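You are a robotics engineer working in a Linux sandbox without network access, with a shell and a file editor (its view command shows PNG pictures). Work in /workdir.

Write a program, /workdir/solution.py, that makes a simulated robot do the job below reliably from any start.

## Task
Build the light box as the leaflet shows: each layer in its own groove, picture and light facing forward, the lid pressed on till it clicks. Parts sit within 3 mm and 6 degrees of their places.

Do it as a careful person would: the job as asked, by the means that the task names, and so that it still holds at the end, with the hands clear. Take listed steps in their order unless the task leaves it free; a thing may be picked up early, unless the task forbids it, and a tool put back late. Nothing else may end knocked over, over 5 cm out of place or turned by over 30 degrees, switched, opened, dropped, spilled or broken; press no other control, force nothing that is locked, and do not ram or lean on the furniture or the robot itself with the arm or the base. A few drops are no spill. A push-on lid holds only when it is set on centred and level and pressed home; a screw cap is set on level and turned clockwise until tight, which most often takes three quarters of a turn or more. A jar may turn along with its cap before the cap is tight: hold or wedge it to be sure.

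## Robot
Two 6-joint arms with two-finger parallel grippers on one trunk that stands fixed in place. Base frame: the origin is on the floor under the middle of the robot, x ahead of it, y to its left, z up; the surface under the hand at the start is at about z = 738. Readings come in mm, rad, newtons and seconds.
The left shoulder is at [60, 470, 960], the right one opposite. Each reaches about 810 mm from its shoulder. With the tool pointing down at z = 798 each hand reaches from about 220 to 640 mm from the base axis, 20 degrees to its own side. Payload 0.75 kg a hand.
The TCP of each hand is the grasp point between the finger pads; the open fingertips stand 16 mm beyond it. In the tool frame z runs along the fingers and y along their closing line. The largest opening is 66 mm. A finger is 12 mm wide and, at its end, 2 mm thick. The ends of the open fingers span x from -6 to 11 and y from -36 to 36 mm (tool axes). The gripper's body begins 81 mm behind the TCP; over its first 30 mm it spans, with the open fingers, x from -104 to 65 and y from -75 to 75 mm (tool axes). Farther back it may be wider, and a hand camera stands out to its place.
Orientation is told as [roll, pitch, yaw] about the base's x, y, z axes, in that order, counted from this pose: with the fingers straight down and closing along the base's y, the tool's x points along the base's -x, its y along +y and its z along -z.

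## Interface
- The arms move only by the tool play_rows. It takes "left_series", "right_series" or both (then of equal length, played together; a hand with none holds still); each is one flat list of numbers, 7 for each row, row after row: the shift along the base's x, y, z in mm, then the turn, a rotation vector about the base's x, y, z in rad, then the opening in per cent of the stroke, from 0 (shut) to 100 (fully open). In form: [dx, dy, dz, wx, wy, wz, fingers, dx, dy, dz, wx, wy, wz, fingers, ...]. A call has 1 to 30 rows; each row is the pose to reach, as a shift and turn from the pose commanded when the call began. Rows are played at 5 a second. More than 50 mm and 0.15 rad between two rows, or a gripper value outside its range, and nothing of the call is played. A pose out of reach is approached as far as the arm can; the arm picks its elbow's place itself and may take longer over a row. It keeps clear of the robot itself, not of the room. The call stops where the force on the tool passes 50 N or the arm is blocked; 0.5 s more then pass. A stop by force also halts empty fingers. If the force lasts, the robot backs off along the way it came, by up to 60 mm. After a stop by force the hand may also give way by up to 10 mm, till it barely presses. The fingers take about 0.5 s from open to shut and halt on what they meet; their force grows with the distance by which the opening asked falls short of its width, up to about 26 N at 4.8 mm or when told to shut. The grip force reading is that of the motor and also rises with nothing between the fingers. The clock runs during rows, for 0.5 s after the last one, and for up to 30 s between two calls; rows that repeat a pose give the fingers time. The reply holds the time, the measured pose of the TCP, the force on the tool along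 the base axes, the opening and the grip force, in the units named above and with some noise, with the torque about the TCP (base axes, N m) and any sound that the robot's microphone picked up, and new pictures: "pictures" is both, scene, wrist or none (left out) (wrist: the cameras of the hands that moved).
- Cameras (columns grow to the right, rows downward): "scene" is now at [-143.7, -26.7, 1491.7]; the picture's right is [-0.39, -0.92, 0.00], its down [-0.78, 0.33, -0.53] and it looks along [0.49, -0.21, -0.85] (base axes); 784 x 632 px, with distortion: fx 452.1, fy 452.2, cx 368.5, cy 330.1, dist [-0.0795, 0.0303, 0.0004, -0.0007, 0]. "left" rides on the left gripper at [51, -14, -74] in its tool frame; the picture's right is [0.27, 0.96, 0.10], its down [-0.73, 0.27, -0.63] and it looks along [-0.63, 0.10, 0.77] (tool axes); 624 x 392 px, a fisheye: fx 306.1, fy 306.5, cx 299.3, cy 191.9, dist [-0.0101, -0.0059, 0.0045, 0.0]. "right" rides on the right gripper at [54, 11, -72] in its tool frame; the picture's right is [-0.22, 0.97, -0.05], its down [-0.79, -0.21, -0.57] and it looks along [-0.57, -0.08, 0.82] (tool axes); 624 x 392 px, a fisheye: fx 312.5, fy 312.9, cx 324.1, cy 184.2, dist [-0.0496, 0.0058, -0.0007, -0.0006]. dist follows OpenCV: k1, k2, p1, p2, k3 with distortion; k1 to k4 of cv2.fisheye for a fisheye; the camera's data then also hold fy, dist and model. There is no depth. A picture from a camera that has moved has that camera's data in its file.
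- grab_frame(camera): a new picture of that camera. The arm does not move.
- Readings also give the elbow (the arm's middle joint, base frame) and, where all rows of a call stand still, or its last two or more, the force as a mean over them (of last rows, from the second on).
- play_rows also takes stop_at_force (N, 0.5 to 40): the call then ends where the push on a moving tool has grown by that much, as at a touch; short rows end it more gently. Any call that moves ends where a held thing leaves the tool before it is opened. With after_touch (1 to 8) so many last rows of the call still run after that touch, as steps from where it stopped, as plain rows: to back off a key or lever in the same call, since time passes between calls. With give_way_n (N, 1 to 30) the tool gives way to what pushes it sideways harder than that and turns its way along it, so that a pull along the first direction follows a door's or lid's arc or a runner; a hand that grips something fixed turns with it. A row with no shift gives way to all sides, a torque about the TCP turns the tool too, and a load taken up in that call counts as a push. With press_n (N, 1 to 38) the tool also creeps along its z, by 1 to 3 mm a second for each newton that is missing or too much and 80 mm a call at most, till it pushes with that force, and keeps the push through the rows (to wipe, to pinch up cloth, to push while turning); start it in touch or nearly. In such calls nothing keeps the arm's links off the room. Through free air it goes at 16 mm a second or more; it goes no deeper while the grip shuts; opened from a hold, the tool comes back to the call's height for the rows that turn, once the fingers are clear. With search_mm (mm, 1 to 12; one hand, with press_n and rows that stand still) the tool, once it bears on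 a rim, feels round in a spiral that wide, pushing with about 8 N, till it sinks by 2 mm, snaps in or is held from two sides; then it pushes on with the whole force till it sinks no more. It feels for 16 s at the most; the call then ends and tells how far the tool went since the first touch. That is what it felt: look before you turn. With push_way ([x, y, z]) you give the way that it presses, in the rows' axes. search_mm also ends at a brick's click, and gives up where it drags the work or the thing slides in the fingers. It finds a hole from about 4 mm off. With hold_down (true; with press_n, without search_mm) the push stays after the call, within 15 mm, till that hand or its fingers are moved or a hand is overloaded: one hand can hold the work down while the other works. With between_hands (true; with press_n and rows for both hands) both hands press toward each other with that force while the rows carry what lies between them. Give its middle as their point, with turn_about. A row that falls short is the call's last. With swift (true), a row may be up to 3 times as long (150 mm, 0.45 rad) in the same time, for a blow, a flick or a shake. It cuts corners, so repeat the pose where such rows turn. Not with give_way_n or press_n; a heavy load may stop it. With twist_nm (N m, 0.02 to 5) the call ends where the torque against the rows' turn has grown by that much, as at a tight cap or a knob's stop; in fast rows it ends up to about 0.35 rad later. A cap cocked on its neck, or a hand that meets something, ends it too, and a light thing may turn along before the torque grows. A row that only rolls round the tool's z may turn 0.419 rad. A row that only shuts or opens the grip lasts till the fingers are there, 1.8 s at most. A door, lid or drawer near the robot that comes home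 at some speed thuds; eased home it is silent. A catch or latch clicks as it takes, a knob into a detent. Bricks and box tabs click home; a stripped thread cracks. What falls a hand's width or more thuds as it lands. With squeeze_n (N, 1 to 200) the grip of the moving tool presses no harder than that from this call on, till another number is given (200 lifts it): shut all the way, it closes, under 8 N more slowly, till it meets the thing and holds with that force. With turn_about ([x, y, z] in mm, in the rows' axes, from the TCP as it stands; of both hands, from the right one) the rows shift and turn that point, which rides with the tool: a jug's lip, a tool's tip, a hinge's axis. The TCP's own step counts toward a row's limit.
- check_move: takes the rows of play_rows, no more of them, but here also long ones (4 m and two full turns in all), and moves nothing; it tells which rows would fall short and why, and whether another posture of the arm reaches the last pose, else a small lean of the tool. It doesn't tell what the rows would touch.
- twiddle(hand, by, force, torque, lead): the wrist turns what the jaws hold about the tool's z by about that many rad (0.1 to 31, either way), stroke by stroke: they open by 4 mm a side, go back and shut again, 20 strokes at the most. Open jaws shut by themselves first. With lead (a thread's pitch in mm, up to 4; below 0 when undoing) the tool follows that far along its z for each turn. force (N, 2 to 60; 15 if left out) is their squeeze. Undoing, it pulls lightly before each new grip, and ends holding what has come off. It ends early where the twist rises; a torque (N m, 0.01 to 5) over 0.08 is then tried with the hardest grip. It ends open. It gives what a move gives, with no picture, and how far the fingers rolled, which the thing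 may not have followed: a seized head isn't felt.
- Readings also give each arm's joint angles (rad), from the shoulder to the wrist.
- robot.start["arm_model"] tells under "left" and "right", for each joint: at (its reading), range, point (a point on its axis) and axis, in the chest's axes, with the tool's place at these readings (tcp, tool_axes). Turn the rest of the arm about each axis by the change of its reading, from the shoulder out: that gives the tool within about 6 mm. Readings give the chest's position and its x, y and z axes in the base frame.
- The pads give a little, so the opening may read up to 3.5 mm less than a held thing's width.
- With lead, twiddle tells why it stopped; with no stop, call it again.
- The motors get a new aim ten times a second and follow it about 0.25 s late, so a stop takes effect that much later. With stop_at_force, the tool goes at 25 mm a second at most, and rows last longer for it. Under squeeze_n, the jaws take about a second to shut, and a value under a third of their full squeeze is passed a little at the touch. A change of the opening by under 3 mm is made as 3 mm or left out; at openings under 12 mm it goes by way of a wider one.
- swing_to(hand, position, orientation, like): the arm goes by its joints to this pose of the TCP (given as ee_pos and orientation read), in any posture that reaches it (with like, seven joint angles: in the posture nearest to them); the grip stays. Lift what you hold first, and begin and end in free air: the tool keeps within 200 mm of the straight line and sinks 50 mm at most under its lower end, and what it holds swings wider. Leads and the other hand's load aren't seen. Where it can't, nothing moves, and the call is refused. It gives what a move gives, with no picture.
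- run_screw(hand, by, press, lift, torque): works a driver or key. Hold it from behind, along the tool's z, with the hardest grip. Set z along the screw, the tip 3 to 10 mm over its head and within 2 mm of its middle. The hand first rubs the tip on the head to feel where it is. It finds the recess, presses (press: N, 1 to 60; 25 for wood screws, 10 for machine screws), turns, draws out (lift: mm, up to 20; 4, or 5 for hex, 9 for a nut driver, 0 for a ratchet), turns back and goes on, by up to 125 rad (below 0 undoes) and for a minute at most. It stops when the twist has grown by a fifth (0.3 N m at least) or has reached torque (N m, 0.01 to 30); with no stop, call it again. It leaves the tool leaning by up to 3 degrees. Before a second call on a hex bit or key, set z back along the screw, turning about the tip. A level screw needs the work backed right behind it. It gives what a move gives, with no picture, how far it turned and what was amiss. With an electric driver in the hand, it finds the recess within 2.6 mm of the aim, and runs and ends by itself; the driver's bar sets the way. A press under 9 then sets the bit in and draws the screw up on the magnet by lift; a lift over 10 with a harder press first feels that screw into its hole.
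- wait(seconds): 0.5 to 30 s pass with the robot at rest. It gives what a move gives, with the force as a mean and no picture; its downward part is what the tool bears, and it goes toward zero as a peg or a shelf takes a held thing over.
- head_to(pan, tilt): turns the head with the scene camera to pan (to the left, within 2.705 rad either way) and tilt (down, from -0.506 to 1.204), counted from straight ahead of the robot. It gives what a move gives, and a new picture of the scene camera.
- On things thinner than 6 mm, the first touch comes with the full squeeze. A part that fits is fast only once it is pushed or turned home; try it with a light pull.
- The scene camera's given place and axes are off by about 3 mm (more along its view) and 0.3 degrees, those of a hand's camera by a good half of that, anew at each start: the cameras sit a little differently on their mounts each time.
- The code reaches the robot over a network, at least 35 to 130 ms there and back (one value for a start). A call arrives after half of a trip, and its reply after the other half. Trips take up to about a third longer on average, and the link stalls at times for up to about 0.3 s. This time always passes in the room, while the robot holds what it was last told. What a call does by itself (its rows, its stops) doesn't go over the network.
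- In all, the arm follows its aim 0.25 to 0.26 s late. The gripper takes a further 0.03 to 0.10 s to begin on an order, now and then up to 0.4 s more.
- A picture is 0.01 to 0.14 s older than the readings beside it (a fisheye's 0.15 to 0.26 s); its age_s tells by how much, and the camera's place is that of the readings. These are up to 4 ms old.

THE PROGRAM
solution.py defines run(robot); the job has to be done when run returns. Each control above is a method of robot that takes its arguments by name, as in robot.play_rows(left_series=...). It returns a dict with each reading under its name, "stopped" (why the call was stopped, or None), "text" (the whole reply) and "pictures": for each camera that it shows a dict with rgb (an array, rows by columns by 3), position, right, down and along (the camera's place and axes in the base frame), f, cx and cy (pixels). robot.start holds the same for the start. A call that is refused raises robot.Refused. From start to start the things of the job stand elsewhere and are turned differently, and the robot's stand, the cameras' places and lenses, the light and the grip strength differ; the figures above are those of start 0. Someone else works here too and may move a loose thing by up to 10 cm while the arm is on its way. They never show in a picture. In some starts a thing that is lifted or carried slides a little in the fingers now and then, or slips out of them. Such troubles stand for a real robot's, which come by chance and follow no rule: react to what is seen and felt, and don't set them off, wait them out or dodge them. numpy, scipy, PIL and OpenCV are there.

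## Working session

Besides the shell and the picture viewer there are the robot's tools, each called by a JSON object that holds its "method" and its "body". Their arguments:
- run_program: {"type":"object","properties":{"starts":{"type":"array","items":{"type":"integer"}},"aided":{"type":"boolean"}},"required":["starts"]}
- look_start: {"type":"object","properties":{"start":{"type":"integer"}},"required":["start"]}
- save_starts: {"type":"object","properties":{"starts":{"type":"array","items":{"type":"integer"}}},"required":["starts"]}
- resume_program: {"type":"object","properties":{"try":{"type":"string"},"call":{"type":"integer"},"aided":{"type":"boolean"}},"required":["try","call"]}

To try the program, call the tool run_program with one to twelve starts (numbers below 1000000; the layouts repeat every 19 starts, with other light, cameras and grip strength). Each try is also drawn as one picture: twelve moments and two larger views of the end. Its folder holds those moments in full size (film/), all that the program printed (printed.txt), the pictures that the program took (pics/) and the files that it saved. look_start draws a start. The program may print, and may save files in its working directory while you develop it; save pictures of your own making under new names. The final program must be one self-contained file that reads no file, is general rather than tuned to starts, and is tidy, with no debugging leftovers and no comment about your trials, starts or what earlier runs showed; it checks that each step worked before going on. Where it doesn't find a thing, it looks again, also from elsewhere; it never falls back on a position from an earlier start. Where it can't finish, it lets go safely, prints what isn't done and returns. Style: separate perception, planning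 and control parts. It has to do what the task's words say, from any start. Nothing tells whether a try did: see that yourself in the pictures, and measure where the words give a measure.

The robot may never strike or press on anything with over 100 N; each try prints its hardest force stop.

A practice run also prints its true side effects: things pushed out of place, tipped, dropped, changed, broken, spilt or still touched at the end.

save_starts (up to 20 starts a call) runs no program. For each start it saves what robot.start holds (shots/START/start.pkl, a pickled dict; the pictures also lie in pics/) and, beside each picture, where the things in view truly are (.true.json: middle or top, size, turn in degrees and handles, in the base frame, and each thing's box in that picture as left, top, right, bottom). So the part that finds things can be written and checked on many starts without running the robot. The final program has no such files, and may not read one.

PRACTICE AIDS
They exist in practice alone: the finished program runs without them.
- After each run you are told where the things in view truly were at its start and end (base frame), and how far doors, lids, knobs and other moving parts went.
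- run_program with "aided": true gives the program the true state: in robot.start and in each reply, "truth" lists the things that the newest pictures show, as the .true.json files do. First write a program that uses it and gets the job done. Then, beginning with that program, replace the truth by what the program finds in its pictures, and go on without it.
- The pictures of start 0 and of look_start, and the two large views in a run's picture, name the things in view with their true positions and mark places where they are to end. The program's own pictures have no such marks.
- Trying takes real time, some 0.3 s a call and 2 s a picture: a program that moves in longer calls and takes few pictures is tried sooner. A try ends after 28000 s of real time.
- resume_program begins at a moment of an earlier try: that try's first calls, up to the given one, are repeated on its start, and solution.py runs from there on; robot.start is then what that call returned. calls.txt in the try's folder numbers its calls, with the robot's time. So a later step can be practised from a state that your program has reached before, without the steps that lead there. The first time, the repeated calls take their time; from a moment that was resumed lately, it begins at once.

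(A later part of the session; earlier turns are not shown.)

```bash
cd /workdir && ls && cat mkfinal.py && python3 mkfinal.py tmp/final_try.py && wc -l src/* && cat src/a_geometry.py src/b_models.py
```

```text
mk.sh
mkfinal.py
old
pics
runs
shots
solution.py
src
start0
tmp
"""final build: src without the logger and DEBUG lines -> solution.py (or argv[1])"""
import glob,re,ast,sys,collections
s='\n\n\n'.join(open(f).read().strip('\n') for f in sorted(glob.glob('/workdir/src/[a-h]_*.py')))+'\n'
s=re.sub(r'^ *DEBUG\(.*\n','',s,flags=re.M);assert 'DEBUG' not in s
t=ast.parse(s);open(sys.argv[1] if len(sys.argv)>1 else '/workdir/solution.py','w').write(s)
W=collections.Counter([n.id for n in ast.walk(t) if isinstance(n,ast.Name) and isinstance(n.ctx,ast.Load)]+[n.attr for n in ast.walk(t) if isinstance(n,ast.Attribute) and isinstance(n.ctx,ast.Load)])
D={n.name for n in ast.walk(t) if isinstance(n,(ast.FunctionDef,ast.ClassDef,ast.alias))}|{n.id for n in ast.walk(t) if isinstance(n,ast.Name)}|{n.attr for n in ast.walk(t) if isinstance(n,ast.Attribute)}|{n.arg for n in ast.walk(t) if isinstance(n,ast.arg)}
print('lines',s.count('\n'),'unused',[d for d in D if not W[d]])
for i,l in enumerate(s.split('\n')):
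    if len(l)>120: print(i+1,len(l),l.strip())
lines 2007 unused ['tilt', 'run', 'numpy', '__init__', '_']
322 122 shape.edge((side * half, -y, z), (side * half, y, z), inward, side * X, -side * X, look, int(y / 2.5), span=9)
393 121 axes = [np.linspace(a + 4, b - 4, int((b - a) / 16) + 1) if b - a > 16 else [(a + b) / 2] for a, b in zip(low, high)]
947 121 """Looks for the case in the overview, at its last place and anywhere; the first time it also gives the scale."""
980 123 """Reads the order of the layers. The leaflet's steps show the case, the panel, the pictures, the pane and the lid;
1023 125 Fit([Shot(glance.shot.view, Frame(arm.mount, parent=free))], [thing], [free], self.screens([name], glances)).climb(2)
1117 121 fit = Fit([glance.shot for glance in seen], [self.body(name, frame)], [frame], self.screens([name], glances))
1325 125 cost = pick + 1.5 * self.strain(arm, [grasping(seat, grasp, back=b) for b in (-10, 40)], room, 7, HAND_BALLS)
1883 121 """How far a part stands over its seat, or None where it isn't seen there. In doubt it looks from other sides."""
1895 122 """Lets go of a part in its seat and looks whether it is home. If it stands proud, the fingertips push it down."""
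  194 src/a_geometry.py
  241 src/b_models.py
  321 src/c_vision.py
  112 src/d_survey.py
  255 src/e_measure.py
  311 src/f_planning.py
  193 src/g_control.py
  393 src/h_job.py
   46 src/z_dev.py
 2066 total
"""Builds the light box: six layers go into their grooves, back to front, and the lid is pressed on.

The parts of this file: geometry, models of the kit and the hand, perception, planning, control, the job.
Lengths are in mm and angles in rad. The axes of the case and of every part in its place are
x from the front to the back, y to the left and z up; the origin is the middle of the underside.
"""
import contextlib
import heapq
import itertools
from collections import namedtuple

import cv2
import numpy as np
from scipy import ndimage
from scipy.linalg import block_diag
from scipy.spatial import ConvexHull
from scipy.spatial.distance import cdist
from scipy.spatial.transform import Rotation

DEG = np.pi / 180
X, Y, Z = np.eye(3)
FINGERS_DOWN = np.diag([-1.0, 1.0, -1.0])


class Trouble(Exception):
    """A step did not work."""


# ======================================================================== geometry

def rot(vector):
    return cv2.Rodrigues(np.asarray(vector, float))[0]


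def rotvec(matrix):
    return Rotation.from_matrix(matrix).as_rotvec()


def rx(a):
    c, s = np.cos(a), np.sin(a)
    return np.array([[1, 0, 0], [0, c, -s], [0, s, c]])


def ry(a):
    c, s = np.cos(a), np.sin(a)
    return np.array([[c, 0, s], [0, 1, 0], [-s, 0, c]])


def rz(a):
    c, s = np.cos(a), np.sin(a)
    return np.array([[c, -s, 0], [s, c, 0], [0, 0, 1]])


def pose(R=None, p=(0, 0, 0)):
    T = np.eye(4)
    if R is not None:
        T[:3, :3] = R
    T[:3, 3] = p
    return T


def shift(x=0.0, y=0.0, z=0.0):
    return pose(p=(x, y, z))


def inv(T):
    return pose(T[:3, :3].T, -T[:3, :3].T @ T[:3, 3])


def apply(T, points):
    return np.asarray(points, float) @ T[:3, :3].T + T[:3, 3]


def norm(v):
    return np.linalg.norm(v, axis=-1)


def unit(v):
    v = np.asarray(v, float)
    return v / np.maximum(norm(v), 1e-12)[..., None]


def twist(T):
    """Turn and shift of a pose as six numbers."""
    return np.r_[rotvec(T[:3, :3]), T[:3, 3]]


def untwist(d):
    return pose(rot(d[:3]), d[3:6])


def stages(A, B, stride, turn, least=1):
    """Poses on the straight way from A to B, no farther apart than a stride and a turn."""
    way = twist(inv(A) @ B)
    count = max(least, int(max(norm(way[3:]) / stride, norm(way[:3]) / turn)) + 1)
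    return [A @ untwist(way * (k + 1) / count) for k in range(count)]


def heading(T):
    return np.arctan2(-T[0, 1], T[1, 1])


def upright(T):
    return pose(rz(heading(T)), T[:3, 3])


def tilt(T):
    return np.arccos(np.clip(T[2, 2], -1, 1))


def corners(low, high):
    return np.array(list(itertools.product(*zip(low, high))), float)


def grid(*axes):
    return np.stack(np.meshgrid(*axes, indexing="ij"), -1).reshape(-1, len(axes)).astype(float)


class Kinematics:
    """Closed-form model of one arm. Joints: waist, shoulder, elbow, forearm roll, wrist bend, wrist roll."""

    JOINTS = [0, 1, 3, 4, 5, 6]

    def __init__(self, start, side):
        model = start["arm_model"][side]
        point, axis = np.array(model["point"]), np.array(model["axis"])
        upper, fore, hand = point[3] - point[1], point[5] - point[3], np.array(model["tcp"]) - point[5]
        self.shoulder = point[1] + start["chest position"]
        self.upper, self.fore, self.hand = norm(upper), norm(fore), norm(hand)
        self.crank = np.arctan2(np.cross(axis[1], Z) @ upper, upper[2]) - model["at"][1]
        self.low, self.high = np.array(model["range"])[self.JOINTS].T

    def links(self, q):
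        """Elbow point, wrist point and tool pose."""
        waist = rz(q[0])
        elbow = self.shoulder + waist @ ry(q[1] + self.crank)[:, 2] * self.upper
        forearm = waist @ ry(q[1] + q[2])
        wrist = elbow + forearm[:, 2] * self.fore
        R = forearm @ rz(q[3]) @ ry(q[4]) @ rz(q[5])
        return elbow, wrist, pose(R, wrist + R[:, 2] * self.hand)

    def forward(self, q):
        return self.links(q)[2]

    def to_wrist(self, T):
        return T[:3, 3] - T[:3, 2] * self.hand - self.shoulder

    def spare(self, T):
        """How much farther the arm could stretch; the shoulder's stop keeps the elbow bent when the wrist is low."""
        w = self.to_wrist(T)
        bend = np.clip(np.arctan2(norm(w[:2]), w[2]) - self.crank - self.high[1] + 0.015, 0.1, 1.3)
        return self.upper * np.cos(bend) + np.sqrt(self.fore ** 2 - (self.upper * np.sin(bend)) ** 2) - norm(w)

    def inverse(self, T):
        """Joints for a tool pose with the elbow up; for a pose out of reach, those of the stretched arm."""
        w = self.to_wrist(T)
        a, b = self.upper, self.fore
        d = min(max(norm(w), 60.0), a + b - 0.5)
        slope = np.arctan2(np.hypot(w[0], w[1]), w[2])
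        q0 = np.arctan2(w[1], w[0])
        q1 = slope - np.arccos((a * a + d * d - b * b) / (2 * a * d)) - self.crank
        q2 = slope + np.arccos((b * b + d * d - a * a) / (2 * b * d)) - q1
        M = (rz(q0) @ ry(q1 + q2)).T @ T[:3, :3]
        bend = np.arccos(min(max(M[2, 2], -1.0), 1.0))
        return np.array([q0, q1, q2, np.arctan2(M[1, 2], M[0, 2]), bend, np.arctan2(M[2, 1], -M[2, 0])])

    def nearest(self, T):
        """Joints that come as near to a tool pose as the arm can."""
        within = pose(p=-unit(self.to_wrist(T)) * max(0.0, -self.spare(T))) @ T
        return np.clip(self.inverse(within), self.low + 0.012, self.high - 0.012)

    def allows(self, q, margin=0.04):
        margins = margin * np.array([1, 0, 1, 1, 1, 1])
        return bool(np.all((q > self.low + margins) & (q < self.high - margins)) and q[4] > 0.22 + margin)

    def screws(self, q):
        """The joints' axes, a point on each, and the tool pose."""
        elbow, wrist, T = self.links(q)
        sideways = rz(q[0])[:, 1]
        axes = np.array([Z, sideways, sideways, unit(wrist - elbow), T[:3, :3] @ rz(-q[5])[:, 1], T[:3, 2]])
        return axes, np.array([self.shoulder, self.shoulder, elbow, wrist, wrist, wrist]), T

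    def jacobian(self, q):
        """Twist of the tool, in its own axes, for each joint."""
        axes, points, T = self.screws(q)
        return np.hstack([axes @ T[:3, :3], np.cross(axes, T[:3, 3] - points) @ T[:3, :3]]).T

    def load(self, q):
        """The arm's own weight on each joint, about 1 when it is large."""
        axes, points, T = self.screws(q)
        levers = np.outer([1, 1, 0, 0, 0, 0], points[2] - self.shoulder) + 1.4 * (points[3] - points) + 72 * T[:3, 2]
        return -np.cross(axes, levers)[:, 2] / [700, 700, 400, 70, 70, 70]


# ======================================================================== models of the kit and the hand
# Sizes of the kit are those at scale 1; its scale is measured with the cameras.

CASE_HALF = np.array([41.8, 75.0])
CASE_HEIGHT = 111.3
CASE_WALL = 3.6
CASE_FLOOR = 9.5
FUNNEL_DEPTH = 7.7
RIB_TIP, RIB_FACE, GROOVE_BED = 62.9, 61.1, 67.7
Groove = namedtuple("Groove", "x mouth width")
GROOVES = [Groove(29.5, 11.2, 6.5)] + [Groove(16.12 - 11.45 * i, 7.8, 3.1) for i in range(5)]

LAYER_HALF, LAYER_HEIGHT = 66.8, 100.2
THICKNESS = {"panel": 5.6, "night": 2.2, "hill": 2.2, "fir": 2.2, "stag": 2.2, "pane": 1.8}
FRAMES = ("hill", "fir", "stag")
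PICTURES = ("night",) + FRAMES  # from the one that hides most of what is behind it to the one that hides least
WINDOW_CORNER = 57.2, 87.3
HOLDER_HALF, HOLDER_HEIGHT = np.array([11.0, 43.0]), 17.0

LID_HALF = np.array([46.3, 79.4])
LID_HEIGHT, LID_SKIRT = 12.2, 8.9
KNOB_RADIUS, KNOB_TOP = 11.1, 29.0

BOARD_LEVEL = 747.0  # roughly; the cameras measure it
STROKE, FULL_SQUEEZE = 66.0, 200
FINGERTIP = 16.0
BITE, FRAME_BITE = 20.0, 15.5  # how far the fingertips reach over a layer's edge, and over a frame's narrow bar


def hull(points):
    """Bounding planes of a convex solid."""
    return np.unique(ConvexHull(points).equations.round(6), axis=0)


class Shape:
    """Convex solids, and points on the edges of their faces.

    An edge point counts while its own face is seen and the face beyond the edge is turned
    toward the eye by less than `limit` (0: only as an outline). `look` names what the own face
    looks like, and `span` is the face's width, which has to fill a few pixels.
    """

    FIELDS = ("point", "step", "inward", "face", "beyond", "limit", "span", "weight", "look")

    def __init__(self):
        self.solids, self.rows = [], []

    def edge(self, a, b, inward, face, beyond, look, count, limit=0.0, span=1e3, weight=1.0):
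        a, b = np.array(a, float), np.array(b, float)
        for share in (np.arange(count) + 1) / (count + 1):
            self.rows.append((a + (b - a) * share, (b - a) / count, inward, face, beyond, limit, span, weight, look))

    def prism(self, outline, bottom, top, look, spacing):
        """An upright prism on a counter-clockwise outline."""
        outline = np.column_stack([outline, np.zeros(len(outline))])
        self.solids.append(hull(np.vstack([outline + Z * bottom, outline + Z * top])))
        sides = np.roll(outline, -1, 0) - outline
        normals = unit(np.cross(sides, Z))
        rising = max(2, int((top - bottom) / spacing))
        for i, (a, side, normal) in enumerate(zip(outline, sides, normals)):
            count = max(2, int(norm(side) / spacing))
            span = min(np.ptp(outline @ normal), top - bottom)
            weight = 3.0 if norm(side) < 0.1 * np.ptp(outline @ normal) else 1.0
            for height, cap in ((top, Z), (bottom, -Z)):
                ends = a + Z * height, a + side + Z * height
                self.edge(*ends, -normal, cap, normal, look, count, weight=weight)
                self.edge(*ends, -cap, normal, cap, look, count, weight=weight)
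                self.edge(*ends, -normal, cap, -normal, "crease", count, span=span, weight=0.5 * weight)
            ends = a + Z * bottom, a + Z * top
            self.edge(*ends, unit(side), normal, normals[i - 1], look, rising)
            self.edge(*ends, -unit(sides[i - 1]), normals[i - 1], normal, look, rising)

    def done(self):
        for name, column in zip(self.FIELDS, zip(*self.rows)):
            setattr(self, name, np.array(column))
        return self


def rectangle(half):
    return np.array([(1, -1), (1, 1), (-1, 1), (-1, -1)]) * np.asarray(half)


def case_shape():
    shape = Shape()
    (d, w), top, low = CASE_HALF, CASE_HEIGHT, CASE_HEIGHT - FUNNEL_DEPTH
    back, mouth = d - CASE_WALL, w - CASE_WALL
    shape.solids += [hull(corners((back, -w, 0), (d, w, top))), hull(corners((-d, -w, 0), (d, w, CASE_FLOOR)))]

    def outline(a, b, one, other, count):
        shape.edge(a, b, -other, one, other, "darker", count)
        shape.edge(a, b, -one, other, one, "darker", count)

    outline((d, -w, top), (d, w, top), Z, X, 24)
    for s in (-1, 1):
        out = s * Y
        outline((s * d, -60, 0), (s * d, 60, 0), -Z, s * X, 14)
        outline((-28, s * w, 0), (28, s * w, 0), -Z, out, 8)
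        outline((-d, s * w, top), (d, s * w, top), Z, out, 16)
        for end in (-1, 1):
            outline((end * d, s * w, 8), (end * d, s * w, top), end * X, out, 14)
        shape.solids.append(hull(np.vstack([corners((-d, s * GROOVE_BED, 0), (d, s * w, low)),
                                            corners((-d, s * mouth, top), (d, s * w, top))])))
        shape.edge((-d, s * GROOVE_BED, 12), (-d, s * GROOVE_BED, low), -out, -X, Z, "brighter", 12, 2, 7)
        shape.edge((-d, s * RIB_FACE, 12), (-d, s * RIB_FACE, low), out, -X, -out, "brighter", 10, span=7)
        bounds = [Groove(back, 0, 0)] + GROOVES + [Groove(-d, 0, 0)]
        for behind, before in zip(bounds, bounds[1:]):
            a, b = before.x + before.mouth / 2, behind.x - behind.mouth / 2
            a_low, b_low = before.x + before.width / 2, behind.x - behind.width / 2
            shape.solids.append(hull(np.vstack([corners((a_low, s * RIB_FACE, 0), (b_low, s * mouth, low)),
                                                corners((a, s * RIB_TIP, top), (b, s * mouth, top))])))
            for x, x_low, inward, groove in ((a, a_low, X, before), (b, b_low, -X, behind)):
                if x > -d:
                    shape.edge((x, s * RIB_TIP, top), (x, s * mouth, top), inward, Z, Z, "brighter", 3, 2, 4.5)
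                if groove.width:
                    shape.edge((x_low, s * RIB_FACE, 15), (x_low, s * RIB_FACE, low), inward,
                               unit(-0.3 * out - inward), -inward, "brighter", 5, 0.05, weight=0.6)
            shape.edge((a, s * mouth, top), (b, s * mouth, top), -out, Z, Z, "brighter", 2, 2)
            shape.edge((a, s * RIB_TIP, top), (b, s * RIB_TIP, top), out, Z, Z, "brighter", 2, 2)
    return shape.done()


def layer_shape(name):
    shape, half = Shape(), THICKNESS[name] / 2
    shape.prism(rectangle((half, LAYER_HALF)), 0, LAYER_HEIGHT, name, 4.5)

    def patch(side, y, bottom, top, look):
        for z, inward in ((bottom, Z), (top, -Z)):
            shape.edge((side * half, -y, z), (side * half, y, z), inward, side * X, -side * X, look, int(y / 2.5), span=9)
        for s in (-1, 1):
            shape.edge((side * half, s * y, bottom), (side * half, s * y, top), -s * Y, side * X, -side * X, look,
                       int((top - bottom) / 5), span=9)

    if name == "panel":
        patch(-1, 59.7, 7.7, 86.9, "brighter")
        patch(1, 28.8, 27.3, 57.0, "darker")
    for side in (-1, 1) if name in FRAMES else ():
        x, (y, z) = side * half, WINDOW_CORNER
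        shape.edge((x, -y, z), (x, y, z), Z, side * X, -Z, name, 22, span=9)
        for s in (-1, 1):
            shape.edge((x, s * y, 55), (x, s * y, z), s * Y, side * X, -s * Y, name, 6, span=9)
    shape.done().look[shape.face[:, 0] > 0.5 if name in PICTURES else []] = "pale"
    return shape


def lid_shape():
    shape = Shape()
    shape.prism(rectangle(LID_HALF), 0, LID_HEIGHT, "dark", 4.0)
    around = np.arange(20) * 18 * DEG
    shape.prism(KNOB_RADIUS * np.column_stack([np.cos(around), np.sin(around)]), LID_HEIGHT, KNOB_TOP, "brass", 4.0)
    return shape.done()


def holder_shape():
    shape = Shape()
    shape.solids.append(hull(corners((*-HOLDER_HALF, -1), (*HOLDER_HALF, HOLDER_HEIGHT))))
    return shape


def hand_shape(width):
    """What a hand hides from a camera, with the fingers that far apart."""
    shape = Shape()
    for s in (-1, 1):
        inner = s * width / 2
        shape.solids.append(hull(np.vstack([corners((-7, inner + s * 0.8, 17), (7, inner + s * 4, 17)),
                                            corners((-26, inner + s * 6, -45), (26, inner + s * 27, -45))])))
        shape.solids.append(hull(corners((-27, inner + s * 6, -85), (27, inner + s * 37, -34))))
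    shape.solids.append(hull(corners((-40, -75, -125), (36, 75, -80))))
    return shape


SHAPES = {name: layer_shape(name) for name in THICKNESS}
SHAPES.update(case=case_shape(), lid=lid_shape(), holder=holder_shape())


def extent(name):
    """Lowest and highest corner of the box around a part."""
    if name == "case":
        return np.array([(*-CASE_HALF, 0), (*CASE_HALF, CASE_HEIGHT)])
    if name == "lid":
        return np.array([(*-LID_HALF, 0), (*LID_HALF, LID_HEIGHT)])
    if name == "holder":
        return np.array([(*-HOLDER_HALF, 0), (*HOLDER_HALF, HOLDER_HEIGHT)])
    return np.array([(-THICKNESS[name] / 2, -LAYER_HALF, 0), (THICKNESS[name] / 2, LAYER_HALF, LAYER_HEIGHT)])


HAND_BALLS = np.array([(0, y, -103, 28) for y in (-50, -17, 17, 50)]
                      + [(46, 0, -86, 22), (-48, 0, -118, 22), (-80, 0, -108, 28), (0, 0, -150, 40)], float)
FINGER_BALLS = np.array([(0, 1, 10, 6), (0, 4, -4, 10), (0, 9, -24, 17), (0, 17, -55, 26)], float)


def hand_balls(width):
    """Balls (middle and radius) that cover a hand."""
    finger = FINGER_BALLS + (0, width / 2, 0, 0)
    return np.vstack([HAND_BALLS, finger, finger * (1, -1, 1, 1)])


def part_balls(name, scale):
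    low, high = extent(name) * scale
    axes = [np.linspace(a + 4, b - 4, int((b - a) / 16) + 1) if b - a > 16 else [(a + b) / 2] for a, b in zip(low, high)]
    return grid(*axes, [8])


def moved(T, balls):
    return np.column_stack([apply(T, balls[:, :3]), balls[:, 3]])


def between_pads(grip):
    """The nearest pose of a layer, in tool axes, that lies flat between the shut fingers."""
    normal = grip[:3, 0] * np.sign(grip[1, 0])
    flat = pose(rot(np.cross(normal, Y))) @ grip
    return shift(y=-flat[1, 3]) @ flat


class Kit:
    """Where the things are, as last seen. `seated` gives the groove of each layer that is in the case."""

    def __init__(self):
        self.scale, self.case = 1.0, None
        self.order = ["panel", *PICTURES, "pane", "lid"]
        self.loose, self.seated, self.holders = {}, {}, {}

    def note(self, name, place):
        self.loose[name] = place
        if name != "lid":
            self.holders[name] = upright(place)

    def in_case(self, place):
        return bool(np.all(np.abs((inv(self.case) @ place)[:2, 3]) < CASE_HALF * self.scale))

    def seat(self, groove, height=0.0):
        """The place of a layer in a groove, or of the lid (groove None), raised by a height."""
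        x, z = (0, CASE_HEIGHT - LID_SKIRT) if groove is None else (GROOVES[groove].x, CASE_FLOOR)
        return self.case @ shift(x * self.scale, 0, z * self.scale + height)

    def things(self, without=()):
        """Name and pose of all that is not in a hand."""
        things = [("case", self.case)] + list(self.loose.items()) + [("holder", T) for T in self.holders.values()]
        things += [(name, self.seat(groove)) for name, groove in self.seated.items()]
        return [(name, T) for name, T in things if name not in without]
```

```bash
cd /workdir && cat src/c_vision.py src/d_survey.py
```

```text
# ======================================================================== perception: pictures and colours

def sample(image, px):
    """Bilinear values of an image at an array of pixels."""
    flat = np.clip(px, -1e4, 1e4).reshape(-1, 2)
    padded = np.zeros((len(flat) // 2048 + 1, 2048, 2), np.float32)
    padded.reshape(-1, 2)[:len(flat)] = flat
    values = cv2.remap(image, padded, None, cv2.INTER_LINEAR, borderMode=cv2.BORDER_REPLICATE)
    return values.reshape((-1,) + image.shape[2:])[:len(flat)].reshape(px.shape[:-1] + image.shape[2:])


def ramp(value, zero, one):
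    return np.clip((value - zero) / (one - zero), 0, 1)


class View:
    """A picture with its lens. `colour` is balanced so that the room's light grey reads 1."""

    def __init__(self, picture):
        self.height, self.width = picture["rgb"].shape[:2]
        self.focal = np.array([picture["f"], picture.get("fy", picture["f"])])
        self.centre = np.array([picture["cx"], picture["cy"]])
        self.dist = np.array(picture.get("dist", np.zeros(5)), float)
        self.fisheye = picture.get("model") == "fisheye"
        axes = np.column_stack([picture["right"], picture["down"], picture["along"]])
        self.told = pose(Rotation.from_matrix(axes).as_matrix(), picture["position"])
        colour = cv2.GaussianBlur(picture["rgb"].astype(np.float32), (0, 0), 0.6)
        self.colour = colour / self.light_grey(colour[::4, ::4].reshape(-1, 3) + 1)
        self.grey = self.colour.mean(2)

    @staticmethod
    def light_grey(pixels):
        level = pixels.min(1)
        pixels = pixels[level > 0.6 * np.percentile(level, 95)]
        grey = np.median(pixels[pixels.min(1) >= np.median(pixels.min(1))], 0)
        for _ in range(2):
            tint = np.ptp(np.log(pixels / grey), axis=1)
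            grey = np.median(pixels[tint <= max(0.1, np.percentile(tint, 20))], 0)
        return grey

    def bend(self, angle):
        k, a = self.dist, np.minimum(angle * angle, 1.7)
        return 1 + a * (k[0] + a * (k[1] + a * (k[2] + a * k[3])))

    def project(self, points):
        """Pixels of points given in the camera's axes."""
        x, y, z = np.moveaxis(points, -1, 0)
        if self.fisheye:
            r = np.maximum(np.hypot(x, y), 1e-9)
            angle = np.arctan2(r, z)
            gain = angle * self.bend(angle) / r
            a, b = x * gain, y * gain
        else:
            k = self.dist
            x, y = x / np.maximum(z, 1e-3), y / np.maximum(z, 1e-3)
            r = np.minimum(x * x + y * y, 3.0)
            gain = 1 + r * (k[0] + r * (k[1] + r * k[4]))
            a = x * gain + 2 * k[2] * x * y + k[3] * (r + 2 * x * x)
            b = y * gain + 2 * k[3] * x * y + k[2] * (r + 2 * y * y)
        return np.stack([a, b], -1) * self.focal + self.centre

    def pixels(self, points):
        """Pixels of points in the base frame, by the camera's place as told."""
        return self.project(apply(inv(self.told), points))

    def inside(self, px, margin=3):
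        within = np.all((px > margin) & (px < np.array([self.width, self.height]) - 1 - margin), -1)
        return within & (norm(px - self.centre) < 0.48 * self.width) if self.fisheye else within


HUES = {"night": (226, 18, 0.22), "hill": (275, 24, 0.16), "fir": (148, 35, 0.2), "stag": (44, 16, 0.34),
        "panel": (50, 20, 0.14), "brass": (42, 16, 0.4), "wood": (36, 18, 0.16)}


def likeness(look, colour, boost=1.0):
    """How much balanced colours look like a material, from 0 to 1. `boost` makes up for a weak tint."""
    r, g, b = np.moveaxis(colour, -1, 0)
    level = (r + g + b) / 3
    cos, sin = r - (g + b) / 2, (g - b) * 0.866
    tint = boost * np.hypot(cos, sin) / (np.maximum(np.maximum(r, g), b) + 0.05)
    if look in HUES:
        hue, width, least = HUES[look]
        off = np.abs((np.arctan2(sin, cos) / DEG - hue + 180) % 360 - 180)
        return ramp(off, 1.5 * width, 0.8 * width) * ramp(tint, 0.6 * least, 1.3 * least)
    if look == "dark":
        return ramp(level, 0.7, 0.5) * ramp(tint, 0.35, 0.2)
    return ramp(level, 0.35, 0.7) * ramp(tint, 0.4, 0.25)


def edge_merit(look, inside, outside):
    """How well the colours on the two sides of an edge suit it."""
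    rise = inside.mean(-1) - outside.mean(-1)
    if look == "crease":
        return np.ones_like(rise)
    if look == "brighter":
        return 1.0 * (rise > 0)
    if look == "darker":
        return (rise < 0) * (0.3 + 0.7 * ramp(inside.mean(-1), 0.9, 0.6))
    if look == "dark":
        return likeness(look, inside) * np.where(rise < 0, 1.0, 0.6)
    if look in PICTURES + ("brass",):
        own = likeness(look, inside) * (1 - 0.7 * likeness(look, outside))
        return own if look == "brass" else np.maximum(own, 0.1 + 0.25 * likeness("pale", inside))
    return 0.25 + 0.75 * likeness("pale", inside)


# ======================================================================== perception: fitting shapes to edges

class Frame:
    """A pose, parent @ T @ tail, that a fit may adjust between T and tail.

    `spread` holds the standard deviations of turn, shift and scale there, or is a square root of their covariance.
    """

    def __init__(self, T, spread=(), parent=None, tail=np.eye(4)):
        self.parent, self.tail = parent, tail
        self.reset(T, spread)

    def reset(self, T, spread):
        self.T, spread = T, np.array(spread, float)
        spread = np.diag(spread)[:, spread > 0] if spread.ndim == 1 else spread
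        self.basis = np.vstack([spread, np.zeros((7 - len(spread), spread.shape[1]))])
        self.x = np.zeros(spread.shape[1])
        self.covariance = self.basis @ self.basis.T

    def local(self):
        return self.T @ untwist(self.basis @ self.x) @ self.tail

    def world(self):
        return self.local() if self.parent is None else self.parent.world() @ self.local()

    def growth(self):
        return 1 + self.basis[6] @ self.x


Body = namedtuple("Body", "shape frame scale")
Shot = namedtuple("Shot", "view frame")
Match = namedtuple("Match", "share count")


def placing(body):
    return body.frame.world() @ np.diag([body.scale * body.frame.growth()] * 3 + [1.0])


def hidden(bodies, eye, points):
    """Which points have one of the bodies between them and the eye."""
    blocked = np.zeros(len(points), bool)
    points = points + 0.7 * unit(eye - points)
    for body in bodies:
        back = np.linalg.inv(placing(body))
        start = apply(back, points)
        way = apply(back, eye) - start
        for planes in body.shape.solids:
            height, rate = start @ planes[:, :3].T + planes[:, 3] + 0.15, way @ planes[:, :3].T + 1e-9
            cut = -height / rate
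            blocked |= np.where(rate < 0, cut, 0).max(1, initial=0) < np.where(rate > 0, cut, 1).min(1, initial=1)
    return blocked


class Trace:
    """The edge points of a body that a shot shows, with their pixels and outward directions."""

    def __init__(self, shot, body, screens):
        self.shot, self.body = shot, body
        shape, view = body.shape, shot.view
        eye, place = shot.frame.world()[:3, 3], placing(body)
        to_eye = unit(apply(np.linalg.inv(place), eye) - shape.point)
        index = np.flatnonzero(((shape.face * to_eye).sum(1) > 0) & ((shape.beyond * to_eye).sum(1) < shape.limit))
        points = shape.point[index]
        px = self.pixels(points)
        step = (self.pixels(points + 0.1 * shape.step[index]) - px) * 10
        normal = unit(step[:, ::-1] * [-1, 1])
        inward = ((self.pixels(points + 0.1 * shape.inward[index]) - px) * normal).sum(1) * 10
        keep = view.inside(px) & (np.abs(inward) * shape.span[index] > 2.8)
        keep[keep] = ~hidden(screens, eye, apply(place, points[keep]))
        self.points, self.px, self.look = points[keep], px[keep], shape.look[index][keep]
        self.normal = -(normal * np.sign(inward)[:, None])[keep]
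        self.weight = (shape.weight[index] * np.minimum(1, norm(step) / 2.5))[keep]

    def pixels(self, points):
        return self.shot.view.project(apply(inv(self.shot.frame.world()) @ placing(self.body), points))

    def offsets(self):
        """How far the points have moved outward since the trace was made."""
        return ((self.pixels(self.points) - self.px) * self.normal).sum(1)

    def peaks(self, reach, count):
        """Outward offsets and merits of the best edges in the picture near each point."""
        along = np.arange(-reach - 2.5, reach + 2.6, 0.5)
        line = self.px[:, None] + self.normal[:, None] * along[:, None]
        side = (self.normal[:, ::-1] * [-1, 1])[:, None]
        profile = sum(sample(self.shot.view.colour, line + k * side) for k in (-1, 0, 1)) / 3
        slope = norm(profile[:, 2:] - profile[:, :-2])[:, 3:-3]
        before, middle, after = slope[:, :-2], slope[:, 1:-1], slope[:, 2:]
        inside, outside = profile[:, 2:-8], profile[:, 9:-1]
        merit = (middle > before) & (middle >= after)
        merit = merit * middle ** 2 / (middle ** 2 + (0.03 + 0.035 * profile[:, 5:-5].mean(-1)) ** 2)
        for look in set(self.look):
            rows = self.look == look
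            merit[rows] *= edge_merit(look, inside[rows], outside[rows])
        merit *= (middle / (ndimage.maximum_filter1d(middle, 11, axis=1) + 1e-6)) ** 0.5
        offset = along[5:-5] + 0.25 * (before - after) / np.minimum(before - 2 * middle + after, -1e-6)
        best = np.argsort(-merit, 1)[:, :count]
        return np.take_along_axis(offset, best, 1), np.take_along_axis(merit, best, 1)

    def match(self):
        """The share of the visible edge that lies on an edge of the picture, and how much is visible."""
        if not len(self.px):
            return Match(0.0, 0.0)
        offset, merit = self.peaks(2, 2)
        hit = (ramp(merit, 0.1, 0.4) * ramp(np.abs(offset), 1.3, 0.7)).max(1)
        return Match(hit @ self.weight / self.weight.sum(), self.weight.sum())


class Fit:
    """Adjusts frames until the edges of the bodies lie on the edges in the shots."""

    def __init__(self, shots, bodies, frames, screens=()):
        self.shots, self.bodies, self.frames = shots, bodies, frames
        self.screens = list(bodies) + list(screens)
        self.cuts = np.cumsum([len(frame.x) for frame in frames])[:-1]

    def get(self):
        return np.concatenate([frame.x for frame in self.frames])

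    def put(self, x):
        for frame, part in zip(self.frames, np.split(x, self.cuts)):
            frame.x = part

    def traces(self):
        return [Trace(shot, body, self.screens) for shot in self.shots for body in self.bodies]

    def jacobian(self, measure):
        x, rest, columns = self.get(), measure(), []
        for step in np.eye(len(x)) * 1e-3:
            self.put(x + step)
            columns.append((measure() - rest) / 1e-3)
        self.put(x)
        return np.stack(columns, -1)

    def sweep(self, reach):
        """Wide search: slides and turns the edge pattern over the first shot, by up to `reach` pixels."""
        trace = self.traces()[0]
        if len(trace.px) < 10:
            return self
        view = trace.shot.view
        level = np.log(view.grey + 0.1)
        slope = np.dstack([ndimage.gaussian_filter(level, 1.4, order) for order in ((0, 1), (1, 0))])
        slope /= norm(slope)[..., None] + 0.04
        some = slice(None, None, max(1, len(trace.px) // 130))
        sign = np.where(trace.look == "brighter", -1, 1) * trace.weight
        middle = trace.px.mean(0)
        slides = grid(*[np.arange(-reach, reach + 1, 2)] * 2)
        spread, best, target = trace.px - middle, -np.inf, trace.px
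        steps = np.arange(-(reach // 16), reach // 16 + 1)
        for turn, zoom in grid(steps * 1.6 * DEG, 1 + steps[np.abs(steps) < 3] * 0.028):
            pattern = middle + zoom * spread @ rz(turn)[:2, :2].T
            px = pattern[some] + slides[:, None]
            score = (np.einsum("spk,pk->sp", sample(slope, px), trace.normal[some]) * view.inside(px)) @ sign[some]
            if score.max() > best:
                best, target = score.max(), pattern + slides[score.argmax()]
        for _ in range(3):
            J = self.jacobian(lambda: trace.pixels(trace.points).ravel()) / 8
            x, miss = self.get(), (target - trace.pixels(trace.points)).ravel() / 8
            self.put(x + np.linalg.solve(J.T @ J + np.eye(len(x)), J.T @ miss - x))
        return self

    def climb(self, reach, guesses=1, finest=0.7):
        """Lets guesses from the frames' spreads settle on edges within `reach` pixels, and keeps the best."""
        traces = [trace for trace in self.traces() if len(trace.px)]
        if not traces:
            return self
        J = self.jacobian(lambda: np.concatenate([trace.offsets() for trace in traces]))
        found = [trace.peaks(reach, 2 + int(reach) // 6) for trace in traces]
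        offset, merit = (np.concatenate(part).astype(np.float32) for part in zip(*found))
        merit *= np.concatenate([trace.weight for trace in traces])[:, None]
        start, size = self.get(), J.shape[1]
        outer = (J[:, :, None] * J[:, None, :]).reshape(len(J), -1)
        room = np.linalg.cholesky(np.linalg.inv(np.eye(size) + J.T @ J / len(J) / (0.6 * reach) ** 2))
        x = start + np.random.default_rng(0).normal(size=(guesses, size)) @ room.T * (np.arange(guesses) > 0)[:, None]
        for width in np.geomspace(max(finest, min(0.6 * reach, 4.0)), finest, 9):
            miss = offset - ((x - start) @ J.T).astype(np.float32)[..., None]
            pull = merit * np.exp(-0.5 * np.minimum((miss / np.float32(width)) ** 2, 60))
            best = np.argsort(0.5 * (x * x).sum(1) - pull.max(2).sum(1))[:max(1, int(0.6 * len(x)))]
            x, miss, pull = x[best], miss[best], pull[best]
            weight = pull.max(2) / max(width, 1.0) ** 2
            miss = (pull ** 2 * miss).sum(2) / ((pull ** 2).sum(2) + 1e-20)
            stiffness = (weight @ outer).reshape(-1, size, size) + np.eye(size)
            x = x + np.linalg.solve(stiffness, ((weight * miss) @ J - x)[..., None])[..., 0]
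        self.put(x[0])
        doubt = np.linalg.inv(stiffness[0])
        for frame, rows in zip(self.frames, np.split(np.arange(size), self.cuts)):
            frame.covariance = frame.basis @ doubt[np.ix_(rows, rows)] @ frame.basis.T
        return self

    def settle(self, reach=4):
        if reach > 8:
            self.climb(reach, 600, 1.3)
        return self.climb(min(reach, 7), 150).climb(3).climb(2)

    def match(self):
        shares, counts = np.array([trace.match() for trace in self.traces()]).T
        return Match(shares @ counts / max(counts.sum(), 1e-9), counts.sum())

    def solve(self, reach, good, tries=5, slide=0):
        """Settles from one guess after another until a good share of the edges match, and keeps the best."""
        start, random, best = self.get(), np.random.default_rng(0), None
        for attempt in range(tries):
            self.put(start + min(attempt, 1) * random.normal(size=len(start)))
            if slide:
                self.sweep(slide)
            match = self.settle(reach).match()
            score = match.count * (match.share - 0.3) - 0.5 * self.get() @ self.get()
            if best is None or score > best[0]:
                best = score, self.get(), match
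            if best[2].share > good:
                break
        self.put(best[1])
        return self.climb(2).match()


# ======================================================================== perception: finding things from afar

def spots(x, y, z):
    return grid(*(np.atleast_1d(axis) for axis in (x, y, z)))


def signature(name):
    """What a thing looks like from the front: (look, points, weight), with weights under 0 where the look ends."""
    across, upward = np.linspace(-56, 56, 7), np.linspace(25, 85, 4)
    face = spots(0, across, upward + 5)
    around = np.vstack([spots(0, across, 112), spots(0, (-76, 76), upward)])
    if name == "case":
        return [("dark", spots(38, (-50, 0, 50), (30, 65, 100)), 0.3), ("dark", spots((-30, 10), (-30, 30), 9), 0.2),
                ("wood", spots(np.linspace(-38, 30, 7), (-66, 66), CASE_HEIGHT), 0.3),
                ("wood", spots(-42, (-65, 65), (20, 50, 80, 105)), 0.2),
                ("dark", spots(-54, across, 0), -0.3), ("dark", spots(53, across, CASE_HEIGHT), -0.15),
                ("dark", spots((-40, 40), (-95, 95), 60), -0.2)]
    if name == "lid":
        ring = lambda x, y, z: np.vstack([spots((-x, x), across, z), spots((-30, 0, 30), (-y, y), z)])
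        return [("dark", ring(39, 71, LID_HEIGHT), 0.6), ("dark", ring(58, 90, 6), -0.6),
                ("brass", spots((-4, 4), (-4, 4), 25), 0.4)]
    if name == "panel back":
        rim = np.vstack([spots(0, (-38, 38), (26, 36, 46)), spots(0, (-20, 0, 20), 60)])
        return [("dark", spots(0, (-21, 0, 21), (29, 43)), 0.5), ("pale", rim, 0.25), ("dark", rim, -0.3),
                ("pale", spots(0, across, (70, 90)), 0.15), ("ridge", spots(0, across, 101), 0.1),
                ("dark", face[face[:, 2] > 60], -0.8)]
    if name == "pane":
        return [("glass", face, 0.6), ("glass", around, -0.6), ("ridge", spots(0, across, 100), 0.4)]
    if name in ("night", "panel"):
        return [(name, face, 1.0), (name, around, -1.0)]
    bars = np.vstack([spots(0, across, 95), spots(0, (-62, 62), upward)])
    return [(name, bars, 1.0), (name, around, -0.6), (name, spots(0, across[1:-1], 78), -0.5)]


LEAST_SCORE = {"panel": 0.8, "pane": 0.45, "lid": 0.7}


class Floorplan:
    """Slides the signature of a thing over the level of the board in one picture."""

    CELL, RIM = 3.0, 40

    def __init__(self, shot, level, low, high):
        self.shot, self.level, self.planes, self.maps = shot, level, {}, {}
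        axes = [np.arange(a - self.CELL * self.RIM, b + self.CELL * self.RIM, self.CELL) for a, b in zip(low, high)]
        self.cells = grid(*axes, [0]).reshape(len(axes[0]), -1, 3)
        self.middle = tuple(slice(len(axis) // 3, 2 * len(axis) // 3) for axis in axes)

    def map(self, look):
        view = self.shot.view
        if look not in self.maps:
            if look == "ridge":
                lower = cv2.morphologyEx(view.grey, cv2.MORPH_OPEN, np.ones((7, 1), np.uint8))
                found = cv2.dilate(ramp(view.grey / (lower + 0.02), 1.03, 1.12), np.ones((2, 1), np.uint8))
            elif look == "blue":
                found = view.colour @ (-2, 1, 1) / (view.grey + 0.05)
            elif look == "glass":
                board = np.median(self.plane("blue", 0)[self.middle][self.plane("pale", 0)[self.middle] > 0.9])
                found = ramp(self.map("blue") - board, 0.02, 0.1) * self.map("pale")
            else:
                found = likeness(look, view.colour)
            self.maps[look] = found.astype(np.float32)
        return self.maps[look]

    def plane(self, look, height):
        if (look, height) not in self.planes:
            px = self.shot.view.project(apply(inv(self.shot.frame.world()), self.cells + Z * (self.level + height)))
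            self.planes[look, height] = sample(self.map(look), px) * self.shot.view.inside(px)
        return self.planes[look, height]

    def find(self, name, headings, scale=1.0):
        """The best score, 1 at the most, and the pose that has it."""
        rim, (rows, columns) = self.RIM, self.cells.shape[:2]
        best = -np.inf, None
        for turn in headings:
            score = np.zeros((rows - 2 * rim, columns - 2 * rim), np.float32)
            for look, points, weight in signature(name):
                for x, y, z in scale * points @ rz(turn).T:
                    i, j = int(round(x / self.CELL)), int(round(y / self.CELL))
                    plane = self.plane(look, round(z))
                    score += np.float32(weight / len(points)) * plane[rim + i:rows - rim + i, rim + j:columns - rim + j]
            score = cv2.GaussianBlur(score, (0, 0), 0.7)
            if score.max() > best[0]:
                i, j = np.unravel_index(score.argmax(), score.shape)
                best = score.max(), pose(rz(turn), self.cells[rim + i, rim + j] + Z * self.level)
        return best


Drawing = namedtuple("Drawing", "spot colours")


def leaflet_steps(shot, middle):
    """The drawings of the steps on the leaflet, in reading order. `middle` is a rough pose of its face."""
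    cells = grid([0], np.arange(380, -380, -2), np.arange(240, -240, -2)).reshape(380, 240, 3)
    px = shot.view.project(apply(inv(shot.frame.world()) @ middle, cells))
    colour = sample(shot.view.colour, px) * shot.view.inside(px)[..., None]
    colour /= cv2.blur(cv2.morphologyEx(colour, cv2.MORPH_CLOSE, np.ones((45, 45), np.uint8)), (15, 15)) + 1e-3
    ink = ndimage.binary_closing(colour.mean(2) < 0.82, np.ones((3, 3)))
    labels, count = ndimage.label(ndimage.binary_opening(ink, np.ones((13, 13))))
    blots = [(cells[labels == k + 1][:, 1:], colour[labels == k + 1]) for k in range(count)]
    rows = []
    for points, colours in sorted(blots, key=lambda blot: -blot[0][:, 0].mean()):
        if colours.mean() < 0.69 and all(40 < size < 90 for size in np.ptp(points, axis=0)):
            drawing = Drawing(points.mean(0), colours)
            row = next((row for row in rows if np.all(np.abs(row[-1].spot - drawing.spot) < (135, 35))), None)
            if row:
                row.append(drawing)
            else:
                rows.append([drawing])
    return [drawing for row in sorted(rows, key=lambda row: -row[0].spot[1]) if len(row) > 3 for drawing in row]
```

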